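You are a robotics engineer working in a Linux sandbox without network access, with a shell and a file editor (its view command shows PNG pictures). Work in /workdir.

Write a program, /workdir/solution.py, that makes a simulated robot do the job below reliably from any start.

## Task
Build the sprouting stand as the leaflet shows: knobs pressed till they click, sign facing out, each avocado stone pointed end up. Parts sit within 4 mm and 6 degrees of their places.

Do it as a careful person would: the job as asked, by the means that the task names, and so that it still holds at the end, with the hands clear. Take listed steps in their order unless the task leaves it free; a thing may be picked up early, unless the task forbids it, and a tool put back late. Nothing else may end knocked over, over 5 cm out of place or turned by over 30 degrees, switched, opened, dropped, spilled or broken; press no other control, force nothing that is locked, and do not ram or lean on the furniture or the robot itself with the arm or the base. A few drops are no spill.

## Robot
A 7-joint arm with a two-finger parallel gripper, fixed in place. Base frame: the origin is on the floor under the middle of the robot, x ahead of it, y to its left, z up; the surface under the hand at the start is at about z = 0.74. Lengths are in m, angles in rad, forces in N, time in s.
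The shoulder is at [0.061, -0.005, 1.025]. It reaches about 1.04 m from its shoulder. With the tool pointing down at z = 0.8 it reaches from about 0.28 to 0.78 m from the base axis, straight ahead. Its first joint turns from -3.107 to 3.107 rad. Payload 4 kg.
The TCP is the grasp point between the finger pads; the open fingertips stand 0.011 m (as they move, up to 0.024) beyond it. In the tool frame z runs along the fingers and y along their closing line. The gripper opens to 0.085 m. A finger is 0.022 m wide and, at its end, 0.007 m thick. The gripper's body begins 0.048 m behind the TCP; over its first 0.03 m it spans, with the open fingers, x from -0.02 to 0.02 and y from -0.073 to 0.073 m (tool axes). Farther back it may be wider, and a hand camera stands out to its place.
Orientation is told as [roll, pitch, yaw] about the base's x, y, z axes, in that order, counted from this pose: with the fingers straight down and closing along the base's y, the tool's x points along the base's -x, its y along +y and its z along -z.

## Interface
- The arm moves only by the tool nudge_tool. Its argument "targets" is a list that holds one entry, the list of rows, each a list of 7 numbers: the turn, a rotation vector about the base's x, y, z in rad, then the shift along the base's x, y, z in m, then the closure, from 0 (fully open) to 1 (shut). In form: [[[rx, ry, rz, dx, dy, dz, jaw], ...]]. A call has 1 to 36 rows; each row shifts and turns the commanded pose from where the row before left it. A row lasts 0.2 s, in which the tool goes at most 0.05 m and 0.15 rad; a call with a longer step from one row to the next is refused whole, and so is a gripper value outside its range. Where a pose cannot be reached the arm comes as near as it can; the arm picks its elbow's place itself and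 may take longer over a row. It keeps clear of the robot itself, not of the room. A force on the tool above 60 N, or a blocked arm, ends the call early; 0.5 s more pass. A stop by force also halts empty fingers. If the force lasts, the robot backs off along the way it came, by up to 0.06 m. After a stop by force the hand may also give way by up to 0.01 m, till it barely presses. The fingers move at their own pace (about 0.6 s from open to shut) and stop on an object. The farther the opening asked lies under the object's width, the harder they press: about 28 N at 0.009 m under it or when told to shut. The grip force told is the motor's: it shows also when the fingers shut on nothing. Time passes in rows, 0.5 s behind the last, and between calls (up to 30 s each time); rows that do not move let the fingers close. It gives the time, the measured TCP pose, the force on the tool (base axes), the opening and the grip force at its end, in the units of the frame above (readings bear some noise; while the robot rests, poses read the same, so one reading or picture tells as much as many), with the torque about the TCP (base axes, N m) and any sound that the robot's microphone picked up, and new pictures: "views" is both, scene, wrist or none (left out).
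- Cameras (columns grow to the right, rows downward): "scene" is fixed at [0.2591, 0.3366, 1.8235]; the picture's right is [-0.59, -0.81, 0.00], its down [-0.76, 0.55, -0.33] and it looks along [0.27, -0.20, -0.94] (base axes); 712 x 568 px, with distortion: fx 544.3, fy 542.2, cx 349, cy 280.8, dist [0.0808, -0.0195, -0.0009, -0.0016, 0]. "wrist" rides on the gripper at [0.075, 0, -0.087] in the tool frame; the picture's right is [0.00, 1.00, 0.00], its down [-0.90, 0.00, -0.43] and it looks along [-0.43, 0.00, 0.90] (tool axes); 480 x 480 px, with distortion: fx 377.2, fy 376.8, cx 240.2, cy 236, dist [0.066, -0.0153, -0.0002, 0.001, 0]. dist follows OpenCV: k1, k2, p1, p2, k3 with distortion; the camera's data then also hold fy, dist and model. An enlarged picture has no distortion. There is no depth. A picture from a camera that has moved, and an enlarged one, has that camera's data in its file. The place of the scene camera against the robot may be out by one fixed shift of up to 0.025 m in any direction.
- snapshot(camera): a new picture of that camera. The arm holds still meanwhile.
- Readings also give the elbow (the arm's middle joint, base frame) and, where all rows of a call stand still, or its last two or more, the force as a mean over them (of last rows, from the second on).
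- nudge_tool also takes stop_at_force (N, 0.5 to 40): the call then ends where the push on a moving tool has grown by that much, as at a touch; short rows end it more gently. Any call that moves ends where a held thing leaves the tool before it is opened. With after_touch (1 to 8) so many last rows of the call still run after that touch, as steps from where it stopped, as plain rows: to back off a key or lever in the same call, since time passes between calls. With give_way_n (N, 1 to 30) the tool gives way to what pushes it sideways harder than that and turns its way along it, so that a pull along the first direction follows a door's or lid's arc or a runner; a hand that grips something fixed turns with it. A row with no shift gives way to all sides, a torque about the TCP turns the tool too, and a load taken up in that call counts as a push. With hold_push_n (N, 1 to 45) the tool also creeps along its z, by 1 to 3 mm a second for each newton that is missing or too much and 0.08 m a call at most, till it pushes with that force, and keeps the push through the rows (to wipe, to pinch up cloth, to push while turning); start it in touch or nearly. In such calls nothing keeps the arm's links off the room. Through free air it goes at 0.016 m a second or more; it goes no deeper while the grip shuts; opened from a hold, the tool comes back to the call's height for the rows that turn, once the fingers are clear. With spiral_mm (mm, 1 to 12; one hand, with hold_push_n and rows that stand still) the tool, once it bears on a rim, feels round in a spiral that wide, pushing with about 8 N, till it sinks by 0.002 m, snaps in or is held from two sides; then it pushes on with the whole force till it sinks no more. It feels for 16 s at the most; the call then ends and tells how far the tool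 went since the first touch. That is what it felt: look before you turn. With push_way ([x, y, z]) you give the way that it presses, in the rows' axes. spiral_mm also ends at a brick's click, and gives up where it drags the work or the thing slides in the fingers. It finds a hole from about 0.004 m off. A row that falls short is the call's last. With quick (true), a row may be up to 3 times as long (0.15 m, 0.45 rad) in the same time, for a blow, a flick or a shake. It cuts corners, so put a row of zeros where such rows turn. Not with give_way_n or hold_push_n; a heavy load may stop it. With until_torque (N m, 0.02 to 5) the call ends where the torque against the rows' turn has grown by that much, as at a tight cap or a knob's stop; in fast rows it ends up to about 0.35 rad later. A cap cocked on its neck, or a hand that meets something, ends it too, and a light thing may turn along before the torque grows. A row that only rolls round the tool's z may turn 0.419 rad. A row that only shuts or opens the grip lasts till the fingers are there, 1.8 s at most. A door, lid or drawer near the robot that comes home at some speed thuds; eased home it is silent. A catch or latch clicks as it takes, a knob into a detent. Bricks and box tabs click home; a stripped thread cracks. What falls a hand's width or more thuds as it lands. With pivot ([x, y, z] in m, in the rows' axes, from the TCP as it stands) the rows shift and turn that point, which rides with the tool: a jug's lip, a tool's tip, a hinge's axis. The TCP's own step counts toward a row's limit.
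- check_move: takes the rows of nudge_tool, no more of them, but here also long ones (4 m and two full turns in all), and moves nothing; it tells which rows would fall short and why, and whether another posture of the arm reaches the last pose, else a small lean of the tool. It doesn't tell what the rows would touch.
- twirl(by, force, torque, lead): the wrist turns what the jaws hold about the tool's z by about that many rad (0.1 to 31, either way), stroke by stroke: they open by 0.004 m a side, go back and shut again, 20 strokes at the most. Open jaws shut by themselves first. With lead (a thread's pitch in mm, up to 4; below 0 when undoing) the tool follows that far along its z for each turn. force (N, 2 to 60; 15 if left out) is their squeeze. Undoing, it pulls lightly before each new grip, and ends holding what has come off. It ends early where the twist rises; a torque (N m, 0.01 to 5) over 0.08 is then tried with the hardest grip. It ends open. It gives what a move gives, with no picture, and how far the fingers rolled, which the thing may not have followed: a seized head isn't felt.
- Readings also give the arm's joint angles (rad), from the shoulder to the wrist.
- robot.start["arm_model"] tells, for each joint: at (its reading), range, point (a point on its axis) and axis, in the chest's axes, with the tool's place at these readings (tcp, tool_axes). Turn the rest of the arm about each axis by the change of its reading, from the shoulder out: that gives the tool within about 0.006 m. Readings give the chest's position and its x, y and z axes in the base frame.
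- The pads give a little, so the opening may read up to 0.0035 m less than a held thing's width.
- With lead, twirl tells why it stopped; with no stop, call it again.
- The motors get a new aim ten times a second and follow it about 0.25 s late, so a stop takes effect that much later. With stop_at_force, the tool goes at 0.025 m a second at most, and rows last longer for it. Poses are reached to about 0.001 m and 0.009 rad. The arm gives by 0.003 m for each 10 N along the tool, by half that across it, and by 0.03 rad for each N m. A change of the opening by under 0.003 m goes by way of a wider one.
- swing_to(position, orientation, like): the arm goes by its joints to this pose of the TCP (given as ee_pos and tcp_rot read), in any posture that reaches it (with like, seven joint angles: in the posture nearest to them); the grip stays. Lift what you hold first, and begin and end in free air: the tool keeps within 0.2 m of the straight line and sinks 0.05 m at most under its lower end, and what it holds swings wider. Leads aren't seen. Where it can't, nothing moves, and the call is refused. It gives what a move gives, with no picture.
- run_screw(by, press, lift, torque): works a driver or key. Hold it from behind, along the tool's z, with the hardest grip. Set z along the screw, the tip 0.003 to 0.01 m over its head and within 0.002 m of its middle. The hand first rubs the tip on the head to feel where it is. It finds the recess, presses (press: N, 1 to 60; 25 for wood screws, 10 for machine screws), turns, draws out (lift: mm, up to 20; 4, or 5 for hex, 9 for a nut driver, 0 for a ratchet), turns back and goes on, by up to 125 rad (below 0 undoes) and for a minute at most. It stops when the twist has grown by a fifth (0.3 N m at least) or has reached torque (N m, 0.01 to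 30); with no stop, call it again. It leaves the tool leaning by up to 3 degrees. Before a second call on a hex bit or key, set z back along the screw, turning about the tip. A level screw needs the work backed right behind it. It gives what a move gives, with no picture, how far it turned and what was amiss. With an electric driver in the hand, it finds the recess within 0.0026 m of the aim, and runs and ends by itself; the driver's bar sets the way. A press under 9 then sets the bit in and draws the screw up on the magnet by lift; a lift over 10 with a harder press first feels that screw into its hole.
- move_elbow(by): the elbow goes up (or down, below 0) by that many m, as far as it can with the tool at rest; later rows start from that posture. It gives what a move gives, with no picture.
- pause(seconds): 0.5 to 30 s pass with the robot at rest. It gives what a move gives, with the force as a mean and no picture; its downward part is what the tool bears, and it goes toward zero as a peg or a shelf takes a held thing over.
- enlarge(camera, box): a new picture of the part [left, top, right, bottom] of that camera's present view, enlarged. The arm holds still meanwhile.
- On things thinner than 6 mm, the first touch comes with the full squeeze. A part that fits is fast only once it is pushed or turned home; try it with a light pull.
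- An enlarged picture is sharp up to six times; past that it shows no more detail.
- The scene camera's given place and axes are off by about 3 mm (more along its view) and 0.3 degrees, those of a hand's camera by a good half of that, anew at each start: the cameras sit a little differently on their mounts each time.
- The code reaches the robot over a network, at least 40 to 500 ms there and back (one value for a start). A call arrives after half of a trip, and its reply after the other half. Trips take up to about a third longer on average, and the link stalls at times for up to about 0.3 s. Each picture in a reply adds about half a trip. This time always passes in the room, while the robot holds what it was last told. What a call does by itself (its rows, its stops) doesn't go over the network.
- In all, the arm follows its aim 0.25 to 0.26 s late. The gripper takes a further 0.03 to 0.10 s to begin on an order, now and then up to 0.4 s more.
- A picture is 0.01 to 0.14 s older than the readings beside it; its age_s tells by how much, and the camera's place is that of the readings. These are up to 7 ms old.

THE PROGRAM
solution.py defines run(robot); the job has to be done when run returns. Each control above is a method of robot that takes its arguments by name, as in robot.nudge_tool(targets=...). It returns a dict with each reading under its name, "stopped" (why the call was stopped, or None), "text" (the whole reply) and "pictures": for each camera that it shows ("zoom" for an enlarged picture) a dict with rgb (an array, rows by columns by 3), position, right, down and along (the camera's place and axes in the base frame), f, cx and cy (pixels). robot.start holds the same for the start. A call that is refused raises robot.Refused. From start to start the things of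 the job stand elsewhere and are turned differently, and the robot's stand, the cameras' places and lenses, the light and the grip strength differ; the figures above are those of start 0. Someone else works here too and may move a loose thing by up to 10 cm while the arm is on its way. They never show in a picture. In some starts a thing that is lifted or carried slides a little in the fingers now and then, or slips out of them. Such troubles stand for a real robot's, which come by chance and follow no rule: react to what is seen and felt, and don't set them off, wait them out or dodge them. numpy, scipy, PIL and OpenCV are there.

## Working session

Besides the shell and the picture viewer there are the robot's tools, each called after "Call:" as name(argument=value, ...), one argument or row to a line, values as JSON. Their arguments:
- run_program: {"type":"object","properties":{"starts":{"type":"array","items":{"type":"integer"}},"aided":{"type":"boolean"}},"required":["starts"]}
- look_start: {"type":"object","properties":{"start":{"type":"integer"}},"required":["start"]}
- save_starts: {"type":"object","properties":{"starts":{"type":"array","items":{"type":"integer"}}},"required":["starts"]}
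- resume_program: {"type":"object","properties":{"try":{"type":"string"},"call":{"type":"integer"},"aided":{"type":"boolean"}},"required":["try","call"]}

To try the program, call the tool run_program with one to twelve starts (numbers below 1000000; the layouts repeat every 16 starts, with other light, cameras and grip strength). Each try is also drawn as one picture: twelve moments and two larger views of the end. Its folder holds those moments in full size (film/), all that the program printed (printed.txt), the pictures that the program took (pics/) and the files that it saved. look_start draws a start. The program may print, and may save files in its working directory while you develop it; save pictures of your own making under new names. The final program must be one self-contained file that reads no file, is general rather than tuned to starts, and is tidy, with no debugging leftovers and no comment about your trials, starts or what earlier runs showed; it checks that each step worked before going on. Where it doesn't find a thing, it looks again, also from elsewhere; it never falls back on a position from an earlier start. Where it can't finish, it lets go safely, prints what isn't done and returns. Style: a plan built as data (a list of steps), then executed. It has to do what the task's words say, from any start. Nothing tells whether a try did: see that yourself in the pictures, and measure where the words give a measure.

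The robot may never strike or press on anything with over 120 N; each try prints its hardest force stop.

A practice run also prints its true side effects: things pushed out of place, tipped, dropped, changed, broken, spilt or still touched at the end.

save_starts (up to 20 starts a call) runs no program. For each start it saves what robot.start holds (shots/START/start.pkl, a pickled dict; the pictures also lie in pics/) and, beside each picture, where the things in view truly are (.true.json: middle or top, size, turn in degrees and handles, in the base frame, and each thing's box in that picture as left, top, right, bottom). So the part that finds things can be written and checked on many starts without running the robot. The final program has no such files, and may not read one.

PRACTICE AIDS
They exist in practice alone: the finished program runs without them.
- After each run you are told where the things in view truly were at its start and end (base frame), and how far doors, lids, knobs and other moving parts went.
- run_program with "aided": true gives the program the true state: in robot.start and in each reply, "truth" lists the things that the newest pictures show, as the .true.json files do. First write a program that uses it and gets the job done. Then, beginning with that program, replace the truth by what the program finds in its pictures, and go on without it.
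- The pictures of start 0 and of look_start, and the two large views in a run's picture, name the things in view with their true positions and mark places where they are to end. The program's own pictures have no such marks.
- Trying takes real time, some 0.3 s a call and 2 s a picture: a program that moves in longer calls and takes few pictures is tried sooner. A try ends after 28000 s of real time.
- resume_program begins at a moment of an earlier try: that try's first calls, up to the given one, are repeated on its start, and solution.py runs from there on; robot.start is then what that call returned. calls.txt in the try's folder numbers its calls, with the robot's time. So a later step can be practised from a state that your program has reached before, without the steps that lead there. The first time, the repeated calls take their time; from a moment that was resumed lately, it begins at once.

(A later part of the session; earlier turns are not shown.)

```bash
cd /workdir && cat src/d_view.py src/e_fit.py src/f_find.py
```

```text
# ---------------------------------------------------------------- pictures

NOMINAL_MOUNT = pose([0.075, 0, -0.0874], about_y(-np.arcsin(0.4313)) @ about_z(np.pi / 2))
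FAINT = 0.006
TAN = ((0.07, 0.13, -1.2), (0.28, 0.50, 0.6))
COLOURS = {  # boxes of least and greatest log(red / green), log(green / blue) and log brightness, against the table's
    "table": [((-0.03, -0.03, -0.6), (0.03, 0.035, 0.3))],
    "base": [((0.18, 0.15, -1.2), (0.38, 0.48, 0.35))],
    "board": [TAN, ((0.10, 0.25, -2.2), (0.36, 0.70, -0.4))],
    "rack": [TAN],
    "sign": [((-0.15, -0.15, -5.0), (0.25, 0.45, -0.85)), ((-0.04, -0.04, -1.0), (0.04, 0.05, -0.42))],
    "deck": [((-0.40, 0.15, -1.2), (-0.08, 0.70, 0.6))],
    "knob": [((0.38, -0.10, -2.0), (1.60, 0.26, 0.3))],
    "beaker": [((-0.04, -0.04, -0.5), (0.04, 0.045, 0.25))],
    "collar": [((0.02, 0.03, -0.35), (0.10, 0.18, 0.8)), ((-0.08, -0.16, 0.14), (0.10, 0.18, 0.8))],
    "stone": [((0.31, 0.26, -1.5), (0.60, 0.60, 0.0))],
}


class Camera:
    """The wrist camera: its place on the tool, and the colour of the table as a reference."""

    def __init__(self):
        self.mount = NOMINAL_MOUNT
        self.grey = None

    def balance(self, views):
        """Takes the commonest hue of these pictures for that of the table."""
        hues = np.vstack([view.logs[view.free][::7, :2] for view in views])
        self.grey = np.median(hues, axis=0)
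        for spread in (0.1, 0.05, 0.03, 0.02):
            self.grey = np.median(hues[np.abs(hues - self.grey).max(axis=1) < spread], axis=0)


class View:
    """One wrist picture, free of distortion, with the tool's pose and the pixels that the hand leaves free."""

    def __init__(self, camera, picture, tool, opening):
        self.camera, self.tool = camera, tool.copy()
        self.focal = np.array([picture["f"], picture.get("fy", picture["f"])])
        self.centre = np.array([picture["cx"], picture["cy"]])
        rows, columns = picture["rgb"].shape[:2]
        lens = np.array([[self.focal[0], 0, self.centre[0]], [0, self.focal[1], self.centre[1]], [0, 0, 1]])
        x, y = cv2.initUndistortRectifyMap(lens, np.array(picture.get("dist", np.zeros(5))), None, lens,
                                           (columns, rows), cv2.CV_32FC1)
        self.rgb = cv2.remap(picture["rgb"].astype(np.float32), x, y, cv2.INTER_CUBIC, borderMode=cv2.BORDER_REPLICATE)
        covered = ((x < 1) | (y < 1) | (x > columns - 2) | (y > rows - 2)).astype(np.uint8)
        covered[[0, -1]] = covered[:, [0, -1]] = 1
        for block in finger_blocks(opening):
            local = apply(inverse(camera.mount), block.corners())
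            pixels = local[:, :2] / np.maximum(local[:, 2:], 0.01) * self.focal + self.centre
            cv2.fillConvexPoly(covered, cv2.convexHull(np.round(pixels).astype(np.int32)), 1)
        self.free = ndimage.distance_transform_edt(covered == 0) > 0.01 * self.focal[0]
        self.masks = {}

    @property
    def eye(self):
        return self.tool @ self.camera.mount

    def project(self, points):
        eye = self.eye
        local = (eye[:3, :3].T @ (np.reshape(points, (-1, 3)) - eye[:3, 3]).T)
        pixels = local[:2] / np.maximum(local[2], 1e-3) * self.focal[:, None] + self.centre[:, None]
        return pixels.T.reshape(*np.shape(points)[:-1], 2)

    def cells(self, pixels):
        """Row and column of these pixels; those outside the picture fall on its rim, which is never free."""
        rows, columns = self.free.shape
        return (np.clip(pixels[..., 1] + 0.5, 0, rows - 1).astype(np.intp),
                np.clip(pixels[..., 0] + 0.5, 0, columns - 1).astype(np.intp))

    def shows(self, points):
        return self.free[self.cells(self.project(points))]

    def pixel_size(self, point):
        return length(point - self.eye[:3, 3]) / self.focal[0]

    def contrast(self, pixels, normals, offsets):
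        """The relative change of colour per pixel across edges, at these offsets along their normals."""
        steps = np.r_[offsets[0] - 0.5 * np.arange(4, 0, -1), offsets, offsets[-1] + 0.5 * np.arange(1, 5)]
        profile = 0
        for along in (-1.5, 0, 1.5):
            spots = (pixels + along * normals[:, ::-1] * [1, -1])[:, None] + steps[:, None] * normals[:, None]
            profile = profile + cv2.remap(self.rgb, spots.astype(np.float32), None, cv2.INTER_CUBIC,
                                          borderMode=cv2.BORDER_REPLICATE) / 3
        slope = 2 * ndimage.gaussian_filter1d(profile, 1.3, axis=1, order=1)[:, 4:-4]
        return np.linalg.norm(slope, axis=2) / (np.linalg.norm(profile, axis=2).mean(axis=1, keepdims=True) + 60)

    @cached_property
    def logs(self):
        red, green, blue = np.log(cv2.GaussianBlur(self.rgb, (0, 0), 1).clip(0) + 6).transpose(2, 0, 1)
        return np.stack([red - green, green - blue, green], axis=-1)

    @cached_property
    def colours(self):
        colours = self.logs - np.r_[self.camera.grey, 0].astype(np.float32)
        table = self.free & (np.abs(colours[..., :2]).max(axis=2) < 0.03)
        colours[..., 2] -= np.median(colours[..., 2][table if table.mean() > 0.03 else self.free])
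        return colours

    def coloured(self, kind):
        """The pixels that have this kind's colour."""
        if kind not in self.masks:
            self.masks[kind] = np.any([cv2.inRange(self.colours, *box) for box in COLOURS[kind]], axis=0) & self.free
        return self.masks[kind]

    def changed_since(self, earlier, table):
        """The pixels that are not as in an earlier picture from about the same pose."""
        corners = np.mgrid[-0.1:0.2:0.2, -0.1:0.2:0.2, 0:1].reshape(3, -1).T + [*self.eye[:2, 3], table]
        warp = cv2.getPerspectiveTransform(*(np.float32(view.project(corners)) for view in (earlier, self)))
        old = cv2.warpPerspective(earlier.logs, warp, self.free.shape[::-1], borderMode=cv2.BORDER_REPLICATE)
        new, near = self.logs - np.median((self.logs - old)[self.free], axis=0), np.ones((3, 3))
        changed = np.maximum(new - cv2.dilate(old, near), cv2.erode(old, near) - new).max(axis=2) > 0.03
        return ndimage.binary_dilation(ndimage.binary_opening(changed & self.free, near), near, 3) & self.free

    @cached_property
    def edge_maps(self):
        """For eight directions of the normal, how clearly an edge lies within two pixels, above the clutter."""
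        smooth = cv2.GaussianBlur(self.rgb, (0, 0), 0.8)
        across, down = (cv2.Sobel(smooth, -1, *order) / 8 for order in ((1, 0), (0, 1)))
        level = np.linalg.norm(cv2.GaussianBlur(self.rgb, (0, 0), 2), axis=2) + 60
        maps = []
        for angle in np.arange(8) * np.pi / 8:
            c, s = np.cos(angle), np.sin(angle)
            line = cv2.line(np.zeros((7, 7), np.float32), (round(3 - 3 * s), round(3 + 3 * c)),
                            (round(3 + 3 * s), round(3 - 3 * c)), 1)
            normal, tangent = (np.linalg.norm(cv2.filter2D(np.float32(a) * across + np.float32(b) * down, -1,
                                                           line / line.sum()), axis=2) for a, b in ((c, s), (-s, c)))
            contrast = np.maximum(normal - 1.5 * tangent, 0) / level
            near = cv2.dilate(contrast ** 2 / (contrast ** 2 + FAINT ** 2), np.ones((3, 3)))
            near = cv2.GaussianBlur(near, (0, 0), 1)
            maps.append((near - 0.8 * cv2.blur(near, (25, 25))) * self.free)
        return np.stack(maps).astype(np.float16)


# ---------------------------------------------------------------- fitting shapes to pictures

@dataclass(eq=False)
class Part:
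    kind: str
    place: np.ndarray
    step: "Step" = None

    @property
    def shape(self):
        return SHAPES[self.kind]

    @property
    def middle(self):
        return apply(self.place, self.shape.middle)

    @property
    def hull(self):
        return apply(self.place, self.shape.hull)

    @property
    def top(self):
        return self.hull[:, 2].max()

    @property
    def axis(self):
        return self.place[:3, 2]

    def distance(self, points):
        return self.shape.distance(apply(inverse(self.place), points))

    def moved(self, change):
        """This part shifted by change[:3] and turned about its middle by change[3:]."""
        rotation = turn(change[3:]) @ self.place[:3, :3]
        return Part(self.kind, pose(self.middle + change[:3] - rotation @ self.shape.middle, rotation))


def freedom(shifts, turns, axes=np.eye(3)):
    """The motions that a fit may make, one standard deviation each: mm along and degrees about these axes."""
    return block_diag(axes * np.multiply(shifts, MM), axes * np.multiply(turns, DEG))


ON_TABLE = freedom((6, 6, 0), (0, 0, 5))
UPRIGHT = freedom((6, 6, 3), (0, 0, 5))
LOOSE = freedom((6, 6, 6), (8, 8, 8))


def in_sight(points, eye, others):
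    """Which of the points none of the parts hides from the eye."""
    seen = np.ones(len(points), bool)
    for other in others:
        if seen.any():
            into = inverse(other.place)
            seen[seen] = ~other.shape.hides(apply(into, points[seen]), apply(into, eye[:3, 3]))
    return seen


def unhidden(points, view, others):
    """Which of the points the view shows, past the hand and past the other parts."""
    seen = view.shows(points)
    seen[seen] = in_sight(points[seen], view.eye, others)
    return seen


def outline(part, view, others=(), spacing=4):
    """The part's edges that the view shows: points in the room, and the edges' normals in the picture."""
    spacing = min(spacing * view.pixel_size(part.middle), max(part.shape.radius / 5, 2 * MM))
    points, tangents = part.shape.edges(apply(inverse(part.place), view.eye[:3, 3]), spacing)
    points, tangents = apply(part.place, points), tangents @ part.place[:3, :3].T
    way = (view.project(points + spacing * tangents) - view.project(points))
    seen = np.linalg.norm(way, axis=1) > 0.3 * spacing / view.pixel_size(part.middle)
    seen[seen] = unhidden(points[seen], view, others)
    return points[seen], unit(way[seen])[:, ::-1] * [1, -1]


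def outlines(group, view, others):
    """The outline of a group of parts."""
    return map(np.concatenate, zip(*(outline(part, view, [p for p in (*group, *others) if p is not part]) for part in group)))


def edges_across(view, points, normals, reach):
    """All edges within reach along each point's normal: offsets in pixels, contrasts, and strengths (0 to 1)."""
    offsets = np.arange(-np.ceil(2 * reach), np.ceil(2 * reach) + 1) / 2
    contrast = view.contrast(view.project(points), normals, offsets)
    before, here, after = contrast[:, :-2], contrast[:, 1:-1], contrast[:, 2:]
    between = np.clip(0.25 * (before - after) / np.minimum(before - 2 * here + after, -1e-9), -0.25, 0.25)
    return offsets[1:-1] + between, here, (here > before) * (here >= after) * here ** 2 / (here ** 2 + FAINT ** 2)


def nearest_edges(view, points, normals, reach):
    """For each point, the offset and the strength of the likeliest edge."""
    offsets, contrasts, strengths = edges_across(view, points, normals, reach)
    best = np.arange(len(points)), (strengths * contrasts ** 0.25 * np.exp(-(offsets / reach) ** 2)).argmax(axis=1)
    return offsets[best], strengths[best]


def edge_terms(group, view, others, reach):
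    """Misses in pixels, their weights, and how they change with the group's pose and with the camera's."""
    points, normals = outlines(group, view, others)
    if len(points) < 3:
        return np.zeros(0), np.zeros(0), np.zeros((0, 12))
    misses, weights = nearest_edges(view, points, normals, reach)
    eye = view.eye
    local = (points - eye[:3, 3]) @ eye[:3, :3]
    slope = normals * view.focal / local[:, 2:]
    slope = np.c_[slope, -np.sum(slope * local[:, :2], axis=1) / local[:, 2]]
    pull = slope @ eye[:3, :3].T
    return misses, weights, np.c_[pull, np.cross(points - group[0].middle, pull), -slope, -np.cross(local, slope)]


def settle(misses, weights, slopes, so_far, scale):
    """The robust least-squares step, for unknowns that each have a prior of one standard deviation."""
    step = np.zeros(len(so_far))
    for spread in scale * np.array([4, 2, 1.4, 1, 1]):
        weighted = slopes.T * weights / (1 + ((misses - slopes @ step) / spread) ** 2) ** 2
        step = np.linalg.solve(weighted @ slopes + np.eye(len(step)), weighted @ misses - so_far)
    return step


def carried(riders, before, after):
    """The parts that ride on one that goes from before to after."""
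    return [Part(rider.kind, after.place @ inverse(before.place) @ rider.place) for rider in riders]


def fit(part, views, motions, others=(), reaches=(5, 3, 2, 1.5), riders=()):
    """The part moved so that its edges, and those of the parts that ride on it, lie on those of the pictures."""
    so_far, fitted = np.zeros(motions.shape[1]), part
    for reach in reaches if views else ():
        group = [fitted, *carried(riders, part, fitted)]
        misses, weights, slopes = map(np.concatenate, zip(*(edge_terms(group, v, others, reach) for v in views)))
        so_far += settle(misses, weights, slopes[:, :6] @ motions, so_far, 0.25 + 0.3 * reach)
        fitted = part.moved(motions @ so_far)
    return fitted


def support(part, views, others=(), unseen=0.0, riders=()):
    """The share of the part's edges that the pictures show, less chance hits; unseen if they hardly show its place."""
    total, count = 0.0, 0
    for view in views:
        points, normals = outlines([part, *riders], view, others)
        if len(points):
            offsets, _, strengths = edges_across(view, points, normals, 7)
            pixels = view.project(points)
            shares = 1 / KDTree(pixels).query_ball_point(pixels, 2, return_length=True)  # edges in line count once
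            hits = [(strengths * np.exp(-((offsets - shift) / 1.2) ** 2)).max(axis=1) @ shares for shift in (0, -4.5, 4.5)]
            total, count = total + hits[0] - 0.4 * (hits[1] + hits[2]), count + shares.sum()
    return total / (count + 4) if count >= 15 else unseen


def calibrate(camera, base, views):
    """Fits the camera's place on the tool and the base together, allowing for noisy readings; returns the base."""
    views = [view for view in views if len(outline(base, view)[0]) > 100]
    shared = block_diag(freedom((6, 6, 1), (0, 0, 3)), freedom((2, 2, 2), (0.25, 0.25, 0.25)))
    noise = freedom((0.15, 0.15, 0.15), (0.04, 0.04, 0.04))
    so_far, fitted, mount = np.zeros(12 + 6 * len(views)), base, camera.mount
    for reach in (10, 8, 6, 4, 3, 2, 2, 2):
        misses, weights, slopes = zip(*(edge_terms([fitted], view, (), reach) for view in views))
        own = block_diag(*(slope[:, 6:] @ noise for slope in slopes))
        so_far += settle(np.concatenate(misses) - own @ so_far[12:], np.concatenate(weights),
                         np.c_[np.vstack(slopes) @ shared, own], so_far, 0.25 + 0.3 * reach)
        change = shared @ so_far[:12]
        fitted, camera.mount = base.moved(change[:6]), mount @ pose(change[6:9], turn(change[9:]))
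    return fitted


# ---------------------------------------------------------------- finding parts

WORK_AREA = np.array([[0.15, -0.42], [1.02, 0.82]])
FIXTURE_HEIGHT = 14 * MM
LANDINGS = np.array([0, 14, 30, 90, 122]) * MM  # the tops of table, fixtures, base, deck and seated beakers
LYING = {"board": [about_y(np.pi / 2)], "sign": [turn([np.pi / 2, 0, 0])], "knob": [about_y(120 * DEG), about_y(88 * DEG)],
         "beaker": [about_y(np.pi / 2)], "collar": [about_y(62 * DEG), about_y(np.pi / 2)],
         "stone": [about_y(np.pi / 2)]}


def yawed(shape, rotations):
    """These rotations at all headings, in steps that suit the shape's size."""
    count = int(np.clip(shape.radius / (1.1 * MM), 12, 90))
    return [about_z(yaw) @ rotation for rotation in rotations
            for yaw in np.arange(1 if shape.round and abs(rotation[2, 2]) > 0.999 else count) * 2 * np.pi / count]


def attitudes(kind, tier):
    """Rotations and heights over the table to try: as laid out (tier 0), fallen flat (1), fallen anyhow (2)."""
    shape = SHAPES[kind]
    if tier == 0:
        levels = {"board": [5], "sign": [5], "deck": [2, 13], "stone": [0, 4]}.get(kind, [0])
        rotations = yawed(shape, [np.eye(3)])
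        return rotations[:len(rotations) if kind in ("base", "rack") else (len(rotations) + 1) // 2], np.array(levels) * MM
    flat = [np.eye(3)] + LYING.get(kind, []) + [about_y(np.pi)] * shape.round
    if tier == 1:
        return yawed(shape, flat), LANDINGS
    if shape.round:
        return yawed(shape, [about_y(angle * DEG) for angle in range(0, 181, 18)]), LANDINGS
    tilts = [turn(np.eye(3)[axis] * angle * DEG) for axis in (0, 1) for angle in (-72, -54, -36, -18, 18, 36, 54, 72)]
    tilts = tilts[1:7] + [about_y(angle * DEG) for angle in (-18, -9, 9, 18)] if kind == "deck" else tilts
    return yawed(shape, [tilt @ flat[-1] for tilt in tilts]), LANDINGS[:3]


def mask_share(masks, points, views):
    """For sets of points (last axis but one), the share of their sightings that lie in the views' masks."""
    hits = sightings = 0
    for mask, view in zip(masks, views):
        cells = view.cells(view.project(points))
        hits, sightings = hits + mask[cells].sum(axis=-1), sightings + view.free[cells].sum(axis=-1)
    return hits / np.maximum(sightings, 0.6 * points.shape[-2])


def colour_share(kind, points, views):
    return mask_share([view.coloured(kind) for view in views], points, views)


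def edge_share(part, shifts, views):
    """How well the edges of the part, shifted by each of these, meet edges in the pictures."""
    total, weight = np.zeros(len(shifts)), np.zeros(len(shifts))
    for view in views:
        spacing = max(part.shape.radius / 6, 3 * MM)
        points, tangents = part.shape.edges(apply(inverse(part.place), view.eye[:3, 3]), spacing)
        points, tangents = apply(part.place, points), tangents @ part.place[:3, :3].T
        way = view.project(points + MM * tangents) - view.project(points)
        sizes = np.minimum(np.linalg.norm(way, axis=1) * view.pixel_size(part.middle) / MM, 1)
        bins = np.round(np.arctan2(way[:, 0], -way[:, 1]) * 8 / np.pi).astype(int) % 8
        rows, columns = view.cells(view.project(points + shifts[:, None]))
        total += view.edge_maps[bins, rows, columns] @ sizes / (sizes.sum() + 1e-6)
        weight += view.free[rows, columns] @ sizes / (sizes.sum() + 1e-6)
    return total / (weight + 0.5)


def table_area(views, table):
    """The work area, cut down to the table between its front edge and the wall."""
    grid = np.mgrid[0.1:WORK_AREA[1, 0] + 0.05:0.005, -0.3:0.6:0.01, table:table + 1].reshape(3, -1, 90).transpose(1, 2, 0)
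    on_table = grid[colour_share("table", grid, views) > 0.2, 0, 0]
    return np.array([[on_table.min() + 0.01, WORK_AREA[0, 1]], [on_table.max() - 0.025, WORK_AREA[1, 1]]])


def best_shifts(part, shifts, views):
    """The part at those of the shifts that suit the pictures best, as (score, part)."""
    found = []
    for count, least in ((5, 0.25), (20, 0.45)):
        scores = colour_share(part.kind, apply(part.place, part.shape.inside[:count]) + shifts[:, None], views)
        shifts, scores = shifts[scores > least], scores[scores > least] * (0.1 if part.shape.clear else 0.5)
    if len(shifts):
        middle = shifts.mean(axis=0)
        scores = scores + edge_share(Part(part.kind, shifted(part.place, middle)), shifts - middle, views)
        for _ in range(3):
            best = scores.argmax()
            found.append((scores[best], Part(part.kind, shifted(part.place, shifts[best]))))
            scores[np.linalg.norm((shifts - shifts[best]) * [1, 1, 1.6], axis=1) < 0.02] = -1
    return found


def guesses(kind, views, world, tier, where):
    """The best coarse matches over these cells of the world, as (score, part), the best first."""
    shape, found, cells = SHAPES[kind], [], world.grid[where]
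    rotations, levels = attitudes(kind, tier)
    step = 4 * MM if shape.radius < 0.08 else 7 * MM
    around = np.mgrid[-1:2, -1:2, 0:1].reshape(3, -1).T * min(shape.size[:2].max() / 2.5, 0.026)
    tile = np.mgrid[-0.07:0.0699:step, -0.07:0.0699:step, 0:1].reshape(3, -1).T
    footing = world.footing(shape.radius)
    for corner in product(*(np.arange(ends.min(), ends.max(), 0.14) for ends in cells.T if len(ends))):
        centre = np.array([*np.add(corner, 0.07), world.table])
        seeing = [view for view in views if view.shows(centre + tile[::37]).mean() > 0.15]
        seeing = sorted(seeing, key=lambda view: -view.shows(centre + tile[::37]).mean())[:4]
        spots = np.vstack([tile[(where & (footing > level))[world.cells(centre + tile)]] + UP * level for level in levels])
        if seeing:
            spots = spots[np.any([colour_share(kind, centre + spots[:, None] + around + UP * height, seeing) > 0.06
                                  for height in (0.005, shape.middle[2])], axis=0)]
        for rotation in rotations if seeing and len(spots) else ():
            place = pose(centre - rotation @ shape.middle, rotation)
            found += best_shifts(Part(kind, raised(place, world.table - apply(place, shape.hull)[:, 2].min())), spots, seeing)
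    return sorted(found, key=lambda guess: -guess[0])


def overlap(part, other, share=0.08):
    """Whether more than this share of the part would be inside the other."""
    if length(part.middle - other.middle) > part.shape.radius + other.shape.radius:
        return False
    if part.kind == other.kind and length(part.middle - other.middle) < 0.8 * part.shape.size.min():
        return True
    if other.shape.clear and abs((part.middle - other.middle) @ other.axis) > 0.4 * other.shape.size[2]:
        return False
    return (other.distance(apply(part.place, part.shape.inside)) < -2.5 * MM).mean() > share


def colour_match(part, views, others):
    """The share of what the pictures show of the part that has its colour; a half if they show none of it."""
    points = apply(part.place, part.shape.inside)
    hits = [view.coloured(part.kind)[view.cells(view.project(points))][unhidden(points, view, others)] for view in views]
    return np.concatenate([*hits, [0.5] * 10]).mean()


def belief(part, views, others):
    """How well the pictures bear out the part, by edges and colour."""
    return support(part, views, others) * min(1.0, colour_match(part, views, others) / 0.5)


def search(kind, views, world, others, tier, where):
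    """Fitted candidates that leave the known parts their room, as (belief, part), the best first."""
    tried, results = [], []
    for score, guess in guesses(kind, views, world, tier, where):
        near = [other for other in tried if length(other.middle - guess.middle) < 0.015]
        if (len(near) >= (2, 8, 12)[tier] or any(overlap(guess, other, 0.35) for other in others)
                or any(length(turn_of(other.place[:3, :3].T @ guess.place[:3, :3])) < 0.3 for other in near)):
            continue
        if len(tried) >= (12, 30, 40)[tier] or score < 0.12:
            break
        tried.append(guess)
        seeing = [view for view in views if view.shows(apply(guess.place, guess.shape.inside)).mean() > 0.3]
        motions = LOOSE if tier or kind == "deck" else UPRIGHT if kind == "stone" else ON_TABLE
        part = fit(guess, seeing, motions, others, (7, 5, 3, 2, 1.5))
        if world.area[0, 0] + 0.01 < part.middle[0] < world.area[1, 0]:
            results.append((belief(part, seeing, others), part))
    kept = []
    for share, part in sorted(results, key=lambda result: -result[0]):
        if not any(overlap(part, other) for other in [*others, *(other for _, other in kept)]):
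            kept.append((share, part))
    return kept
```

```bash
cd /workdir && cat src/g_world.py src/h_grasp.py src/i_pilot.py
```

```text
# ---------------------------------------------------------------- the room

CELL = 5 * MM


def surface(blocks, spacing):
    """Points on the faces of these boxes."""
    points = []
    for block in blocks:
        axes = [np.linspace(-1, 1, 2 + int(2 * half / spacing)) for half in block.half]
        grid = np.stack(np.meshgrid(*axes), axis=-1).reshape(-1, 3)
        points.append(block.middle + block.half * grid[np.abs(grid).max(axis=1) == 1])
    return np.vstack(points)


@lru_cache(None)
def hand_points(opening):
    fingers = finger_blocks(opening)
    return np.vstack([surface(fingers[:4], 6 * MM), surface(fingers[4:], 13 * MM), surface(HAND_BLOCKS, 20 * MM)])


def disc(radius):
    size = 2 * int(round(radius / CELL)) + 1
    return cv2.getStructuringElement(cv2.MORPH_ELLIPSE, (size, size))


def filled(canvas, corners, value):
    """The canvas with the convex hull of these (column, row) corners painted on it."""
    return cv2.fillConvexPoly(canvas, cv2.convexHull(np.int32(np.round(np.clip(corners, -1e4, 1e4)))), float(value))


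class World:
    """The parts that are known, and a height map of all else that stands on the table."""

    def __init__(self):
        self.table, self.area, self.parts = 0.74, WORK_AREA, []
        self.grid = np.stack(np.meshgrid(*(np.arange(*ends, CELL) for ends in WORK_AREA.T), indexing="ij"), axis=-1)
        self.clutter = np.zeros(self.grid.shape[:2], np.float32)
        self.bare = self.gaps = None

    def of(self, kind):
        return [part for part in self.parts if part.kind == kind]

    def but(self, *parts):
        return [part for part in self.parts if part not in parts]

    @property
    def base(self):
        return self.of("base")[0]

    @property
    def seated(self):
        return [part for part in self.parts if part.step]

    def cells(self, points):
        indices = np.clip((points[..., :2] - WORK_AREA[0]) / CELL + 0.5, 0, np.array(self.clutter.shape) - 1)
        return indices[..., 0].astype(int), indices[..., 1].astype(int)

    def around(self, point=UP, reach=np.inf):
        """The cells of the table within this reach of the point."""
        return ((np.abs(self.grid - point[:2]) < reach) & (self.grid > self.area[0]) & (self.grid < self.area[1])).all(axis=-1)

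    def changed(self, views, earlier):
        """The cells over which the pictures show news: no known part, and not what earlier ones from these poses show."""
        masks = [view.changed_since(old, self.table) & ~self.explained(view, SHAPES) for view, old in zip(views, earlier)]
        shares = [mask_share(masks, self.at_height(level + 0.008)[:, :, None], views) * (self.footing(0.02) > level)
                  for level in LANDINGS]
        return (cv2.dilate(np.max(shares, axis=0), disc(0.015)) > 0.6) & self.around()

    def footing(self, reach):
        """For each cell, the greatest height at which a part that reaches so far could find something to lie on."""
        firm = [part for part in self.parts if part.step or not part.shape.round]
        return cv2.dilate(self.heights(firm), disc(reach)) + FIXTURE_HEIGHT + 2 * MM

    def at_height(self, height):
        return np.dstack([self.grid, np.full(self.clutter.shape, self.table + height)])

    def heights(self, parts):
        heights = np.zeros_like(self.clutter)
        for part in sorted(parts, key=lambda part: part.top):
            filled(heights, (part.hull[:, 1::-1] - WORK_AREA[0, ::-1]) / CELL, part.top - self.table)
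        return heights

    def explained(self, view, kinds):
        """The pixels that show a known part of these kinds."""
        mask = np.zeros(view.free.shape, bool)
        for part in self.parts:
            if part.kind in kinds and view.shows(apply(part.place, part.shape.inside)).any():
                mask |= view.coloured(part.kind) & (filled(np.zeros(mask.shape), view.project(part.hull), 1) > 0)
        return mask

    def map_clutter(self, views):
        """Carves away all room that the pictures look through; the rest is parts or clutter."""
        low, high = ([ndimage.minimum_filter(view.coloured("table") | self.explained(view, kinds), 5) for view in views]
                     for kinds in ((), ("base", "deck", "rack")))
        standing = self.grid[..., 0] > self.area[0, 0] + 0.015
        heights = np.zeros_like(self.clutter)
        for height in np.arange(CELL, 0.3, CELL):
            points, masks = self.at_height(height - CELL / 2)[standing], low if height < 0.03 else high
            standing[standing] = ~np.any([m[v.cells(v.project(points))] for m, v in zip(masks, views)], axis=0)
            heights[standing] = height
        self.bare = (heights == 0) & (self.grid[..., 0] > self.area[0, 0] + 0.015)
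        tan = cv2.dilate(np.uint8(colour_share("rack", self.at_height(0.012)[:, :, None], views) > 0.45), disc(0.01))
        tan = ndimage.binary_closing(tan, disc(0.02)) & (cv2.dilate(heights, disc(0.02)) < 0.2)
        heights[tan] = np.minimum(heights[tan], FIXTURE_HEIGHT)
        explained = cv2.dilate(self.heights(self.parts), disc(0.01)) > 0
        heights[explained] = 0
        labels, count = ndimage.label(heights > 0)
        apart = ndimage.distance_transform_edt(~explained) * CELL
        slivers = np.r_[False, ndimage.maximum(apart, labels, np.arange(1, count + 1)) < 0.012][labels]
        self.clutter = heights * ~slivers
        room = np.arange(CELL / 2, 0.36, CELL) > self.clutter[..., None]
        self.gaps = (ndimage.distance_transform_edt(room) - ndimage.distance_transform_edt(~room) + ~room - 0.5) * CELL

    def skyline(self, margin, *ignored):
        """The height that keeps this margin over all that stands on the table."""
        return self.table + margin + cv2.dilate(np.maximum(self.clutter, self.heights(self.but(*ignored))), disc(margin))

    def headroom(self, tool, points, skyline):
        """How far these points, which ride with the tool, stay over the skyline."""
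        points = apply(tool, points)
        return (points[:, 2] - skyline[self.cells(points)]).min()

    def floor(self, part, *ignored):
        """The lowest height that fingertips may reach round the part."""
        angles = np.arange(16) * np.pi / 8
        ring = (min(part.shape.size[:2].max(), 0.06) / 2 + 0.005) * np.c_[np.cos(angles), np.sin(angles), 0 * angles]
        levels = np.arange(self.table, part.top, MM / 2)
        points = (part.middle + ring)[:, None] * [1, 1, 0] + levels[:, None] * UP
        taken = np.any([other.distance(points) < 0 for other in self.but(part, *ignored)], axis=0)
        return max(self.table + 0.8 * MM, np.median((taken * levels).max(axis=1)) + 2 * MM)

    def crowding(self, points, way_out, ignored):
        """The cost of having these points of the hand there and of getting them there; infinite if they hit."""
        voxels = (points - [*WORK_AREA[0], self.table + CELL / 2]) / CELL
        gap = ndimage.map_coordinates(self.gaps, voxels.T, order=1, mode="nearest").min()
        cost = 1.5 * max(0.0, 1 - gap / 0.018) ** 2
        for part in self.but(ignored):
            near = points[(np.linalg.norm(points[:, :2] - part.middle[:2], axis=1) < part.shape.radius + 0.012)
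                          & (points[:, 2] < part.top + 0.012)]
            if len(near):
                aside = part.distance(near + np.array([0, 0.008, 0.02, 0.04])[:, None, None] * way_out).min()
                cost += np.inf if aside < 0 else max(0.0, 1 - aside / 0.008) ** 2
        return cost

    def free_spots(self, near, ignored):
        """A few places on the table with room to set a part down."""
        room = ndimage.distance_transform_edt(self.bare & (self.heights(self.but(ignored)) == 0)) * CELL
        merit = (np.minimum(room, 0.09) - 0.06 * np.linalg.norm(self.grid - near[:2], axis=-1)
                 - 0.5 * np.maximum(np.abs(np.linalg.norm(self.grid, axis=-1) - 0.56) - 0.07, 0)
                 - (room < min(ignored.shape.radius + 0.01, 0.07)))
        spots = []
        for _ in range(3):
            spots.append(np.r_[self.grid[np.unravel_index(merit.argmax(), merit.shape)], self.table])
            merit[np.linalg.norm(self.grid - spots[-1][:2], axis=-1) < 0.1] -= 0.5
        return spots


# ---------------------------------------------------------------- choosing grasps

@dataclass(frozen=True)
class Grip:
    """Pads this far apart, between two heights at this x of the part (all in mm), closing along its y as turned
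    about its z and tipped about its x (degrees). With roll, the hand is tipped against the faces that it pinches.
    The fingers stay over the part's shoulder."""
    width: float
    heights: tuple
    turn: float = 0.0
    tip: float = 0.0
    roll: float = 0.0
    x: float = 0.0
    shoulder: float = -np.inf
    cost: float = 0.0

    @property
    def centre(self):
        return np.array([self.x, 0, np.mean(self.heights)]) * MM

    def axes(self, lean):
        return turn([(self.tip + self.roll) * DEG, 0, 0]) @ tool_axes(self.turn * DEG, lean)

    def contacts(self):
        """For each pad, the line that it should cover, from the grip's centre."""
        lines = [[(0, side * self.width / 2, z - np.mean(self.heights)) for z in np.linspace(*self.heights, 7)]
                 for side in (-1, 1)]
        return np.array(lines) @ (turn([self.tip * DEG, 0, 0]) @ about_z(self.turn * DEG)).T * MM

    def opening(self, spare):
        return min((self.width + spare) * MM, FULL_OPENING)


GRIPS = {
    "board": [Grip(55.8, (50, 68)), Grip(9.8, (50, 68), 90, cost=0.5)],
    "sign": [Grip(80, (40, 56), turn) for turn in (90, 270)] + [Grip(4, (40, 56), turn, cost=0.7) for turn in (0, 180)],
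    "deck": [Grip(58, (2, 6), roll=roll, x=x, cost=(roll / 18) ** 2 + (x / 60) ** 2)
             for roll in (0, -8, 8, -16, 16) for x in (0, -36, 36, -72, 72)],
    "knob": [Grip(22, (8, 15))],
    "beaker": [Grip(44, (72, 88))],
    "collar": [Grip(54, (10, 20))],
    "stone": [Grip(38, (17, 22))],
}
RESCUE_GRIPS = {  # good enough to take a fallen part to a free place
    "board": [Grip(55.8, (z, z + 16), cost=0.5) for z in (4, 27)] + [Grip(7.8, (79, 87), shoulder=72, cost=1)],
    "sign": [Grip(80, (z, z + 16), turn, cost=0.5) for z in (2, 21) for turn in (90, 270)]
    + [Grip(58, (27.5, 30.5), tip=tip, x=x) for tip in (-90, 90) for x in (0, -26, 26)],
    "beaker": [Grip(44, (z, z + 16), cost=0.5) for z in (8, 38)],
}
SPARE_BEFORE, SPARE_AFTER, SQUEEZE = 16, 8, -12
LEANS = np.array([0, *(side * angle for angle in (5, 10, 15, 20, *range(26, 180, 6)) for side in (-1, 1))]) * DEG
HAND_CORNERS = np.vstack([block.corners() for block in HAND_BLOCKS])
WORST_COST = 12.0


@dataclass
class Move:
    """A part, to be held with the tool at hold (in the part's frame) and taken from start to goal."""
    cost: float = WORST_COST
    part: Part = None
    grip: Grip = None
    hold: np.ndarray = None
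    start: np.ndarray = None
    goal: np.ndarray = None


def alike(kind, place):
    """All places that look the same as this one."""
    count = 24 if SHAPES[kind].round else 1 if kind == "sign" else 2
    return [place @ pose(rotation=about_z(2 * np.pi * n / count)) for n in range(count)]


def way_out(tool):
    """Up, as nearly as the pads allow."""
    return unit(UP - tool[2, 1] * tool[:3, 1])


@lru_cache(None)
def best_hold(kind, grip, lean, *floors):
    """The hold that covers the grip best with the fingertips over the floors, and its cost.

    A floor is its normal in the tool's axes and how far the grip's centre is above it.
    """
    axes = grip.axes(lean)
    tips = np.mgrid[-16:17:2, 0:1, -10:24:0.5].reshape(3, -1).T * MM
    corners = tips[:, None] + np.array(list(product((-11, 11), (-grip.width / 2 - 7, grip.width / 2 + 7), [0]))) * MM
    inward = tips[:, None, None] - grip.contacts() @ axes
    depth = np.minimum(inward[..., 2], PAD_HALF_WIDTH - np.abs(inward[..., 0]))
    cover = np.sqrt(np.clip(depth / (6 * MM), 0, 1)).mean(axis=2).min(axis=1)
    costs = 2 * (1 - cover) + 10 * np.abs(tips[:, 0]) + 3 * np.abs(tips[:, 2])
    costs[depth.max(axis=2).min(axis=1) < 0.5 * MM] = np.inf
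    for floor in (*floors, (*axes[2], grip.centre[2] - grip.shoulder * MM)):
        costs[(corners @ floor[:3]).min(axis=1) + floor[3] < 0] = np.inf
    hold = pose(grip.centre + axes @ (tips[costs.argmin()] - UP * fingertip(grip.opening(-1))), axes)
    palm = apply(hold, surface(HAND_BLOCKS, 10 * MM))
    return (costs.min() + grip.cost if SHAPES[kind].distance(palm).min() > 4 * MM else np.inf), hold


class Planner:
    """Finds how to take a part to its seat: in one move, or by way of a rest on the table."""

    def __init__(self, arm, world):
        self.arm, self.world = arm, world
        self.failed_grasps = []

    def awkwardness(self, tool):
        lean, roll = np.arccos(np.clip(-tool[2, 2], -1, 1)), np.arcsin(min(abs(tool[2, 1]), 1))
        camera_dip = np.arcsin(np.clip(-tool[2, 0], 0, 1))
        if lean > 70 * DEG or roll > 40 * DEG or camera_dip > 45 * DEG:
            return np.inf
        over_table = apply(tool, HAND_CORNERS)[:, 2].min() - self.world.table
        return (np.inf if over_table < 0.005 else 1.2 * lean ** 2 + 0.4 * lean + 6 * roll ** 2 + 3 * camera_dip ** 4
                + max(0.0, 1 - over_table / 0.025) ** 2 + self.arm.strain(tool) + self.arm.strain(raised(tool, 0.08)))

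    def crowding(self, tool, opening, part):
        """The cost of what is near the hand at this pose, or seems to be because a grasp like it has failed."""
        marks = np.array([[0, -0.03, 0], [0, 0.03, 0], [0, 0, -0.04]])
        apart = [min(np.abs(apply(old, marks * [1, side, 1]) - apply(tool, marks)).max() for side in (-1, 1))
                 for old in self.failed_grasps]
        return (self.world.crowding(apply(tool, hand_points(opening)), way_out(tool), part)
                + 2 * np.exp(-(np.array(apart) / 0.015) ** 2).sum())

    def stations(self, kind, place, floor, grip, lean):
        """The places like this one at which the arm can take the grip, as (cost, place, floor for best_hold)."""
        axes = grip.axes(lean)
        rough, found = pose(grip.centre - axes[:, 2] * 0.008, axes), []
        for turned in alike(kind, place):
            tool = turned @ rough
            cost = self.awkwardness(tool)
            if cost < WORST_COST:
                height = apply(turned, grip.centre)[2] - floor
                found.append((cost, turned, (*np.round(tool[2, :3], 3).tolist(), round(height, 4))))
        return found

    def carry(self, part, start, goal, grips, bound):
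        """The cheapest single move of the part from start to goal, if there is one below the bound."""
        kind, options, crowdings, best = part.kind, [], {}, Move(bound)
        floors = [self.world.floor(Part(kind, place), part) for place in (start, goal)]
        for grip, lean in product(grips, LEANS):
            picks = self.stations(kind, start, floors[0], grip, lean)
            puts = self.stations(kind, goal, floors[1], grip, lean) if picks else ()
            options += [(pick[0] + put[0], grip, lean, pick, put) for pick, put in product(picks, puts)]
        for cost, grip, lean, pick, put in sorted(options, key=lambda option: option[0]):
            if cost >= best.cost:
                break
            if any(cost + best_hold(kind, grip, lean, floor)[0] >= best.cost for floor in (put[2], pick[2])):
                continue
            extra, hold = best_hold(kind, grip, lean, pick[2], put[2])
            move = Move(cost + extra, part, grip, hold, pick[1], put[1])
            for place, spare in ((move.start, SPARE_BEFORE), (move.goal, SPARE_AFTER)):
                key = id(place), move.hold.tobytes()
                if key not in crowdings and move.cost < best.cost:
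                    crowdings[key] = self.crowding(place @ move.hold, move.grip.opening(spare), part)
                move.cost += crowdings.get(key, 0)
            best = min(best, move, key=lambda option: option.cost)
        return best

    def rests(self, part):
        """Places in which the part would stay put on the table."""
        shape = part.shape
        flat = {"sign": [turn([side * np.pi / 2, 0, 0]) for side in (-1, 1)], "deck": [np.eye(3)]}.get(
            part.kind, [np.eye(3), LYING.get(part.kind, [None])[-1]])
        for spot, rotation in product(self.world.free_spots(part.middle, part), flat):
            count = 1 if shape.round and rotation[2, 2] == 1 else 4 if rotation[2, 2] == 1 else 6
            for yaw in np.arange(count) * (np.pi if rotation[2, 2] == 1 else 2 * np.pi) / count:
                place = pose(spot - about_z(yaw) @ rotation @ shape.middle, about_z(yaw) @ rotation)
                yield raised(place, self.world.table - apply(place, shape.hull)[:, 2].min())

    def to_seat(self, parts, seat):
        """The first move toward having one of the parts in the seat, and whether it ends there; no part if none."""
        best, grips = Move(), GRIPS[parts[0].kind]
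        for part in parts:
            best = min(best, self.carry(part, part.place, seat, grips, best.cost), key=lambda move: move.cost)
        direct, total = best, best.cost
        for part in parts if direct.cost > 3 else ():
            for rest in sorted(self.rests(part), key=lambda place: -round(place[2, 2], 1)):
                first = self.carry(part, part.place, rest, grips + RESCUE_GRIPS.get(part.kind, []), total - 1)
                if first.part:
                    righted = angle_between(part.axis, UP) - angle_between(rest[:3, 2], UP) > 45 * DEG
                    second = self.carry(part, rest, seat, grips, total - 1 - first.cost)
                    cost = first.cost + 1 + (second.cost if second.part else 5 if righted else np.inf)
                    if cost < total:
                        best, total = first, cost
        return best, best is direct


# ---------------------------------------------------------------- getting about

class Pilot:
    """Takes the hand and its load, a part whose place is in the tool's frame, over all that is on the table."""

    def __init__(self, arm, world):
        self.arm, self.world = arm, world
        self.load = None

    def body(self):
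        points = [hand_points(round(self.arm.opening, 3))[::3], HAND_CORNERS]
        if self.load:
            points += [self.load.hull, apply(self.load.place, self.load.shape.skin)]
        return np.vstack(points)

    def skyline(self):
        return self.world.skyline(0.02 if self.load else 0.035)

    def travel(self, goal):
        for _ in range(3):
            self.head_for(goal)
            if np.abs(apply(self.arm.tool, HAND_CORNERS) - apply(goal, HAND_CORNERS)).max() < 0.025:
                return
        raise Trouble("the arm did not get there")

    def head_for(self, goal):
        """Goes toward the goal as far as the arm follows. A load is carried low."""
        arm, body, skyline = self.arm, self.body(), self.skyline()
        path = [arm.aim, *arm.route(arm.aim, goal)]
        levels = np.array([tool[2, 3] for tool in path])
        needs = levels - [self.world.headroom(tool, body, skyline) for tool in path]
        least = np.r_[levels[0], np.full(len(path) - 2, levels.min()), levels[-1]] if self.load else levels
        least = np.maximum(least, ndimage.maximum_filter1d(needs, 3))
        least = np.minimum(np.maximum.accumulate(least), np.maximum.accumulate(least[::-1])[::-1])
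        order = np.arange(len(path))
        heights = (least - 0.035 * np.abs(order[:, None] - order)).max(axis=1)
        path = [arm.within_reach(raised(tool, rise)) for tool, rise in zip(path, heights - levels)]
        step = 0.035 if self.load else 0.048
        if heights[0] > levels[0] + 0.005:
            arm.glide(path[0], step=step)
        if path[-1][2, 3] > goal[2, 3] + 0.005:
            arm.glide(*path[1:], step=step)
            arm.glide(goal, step=0.025)
        else:
            arm.glide(*path[1:-1], goal, step=step)
```

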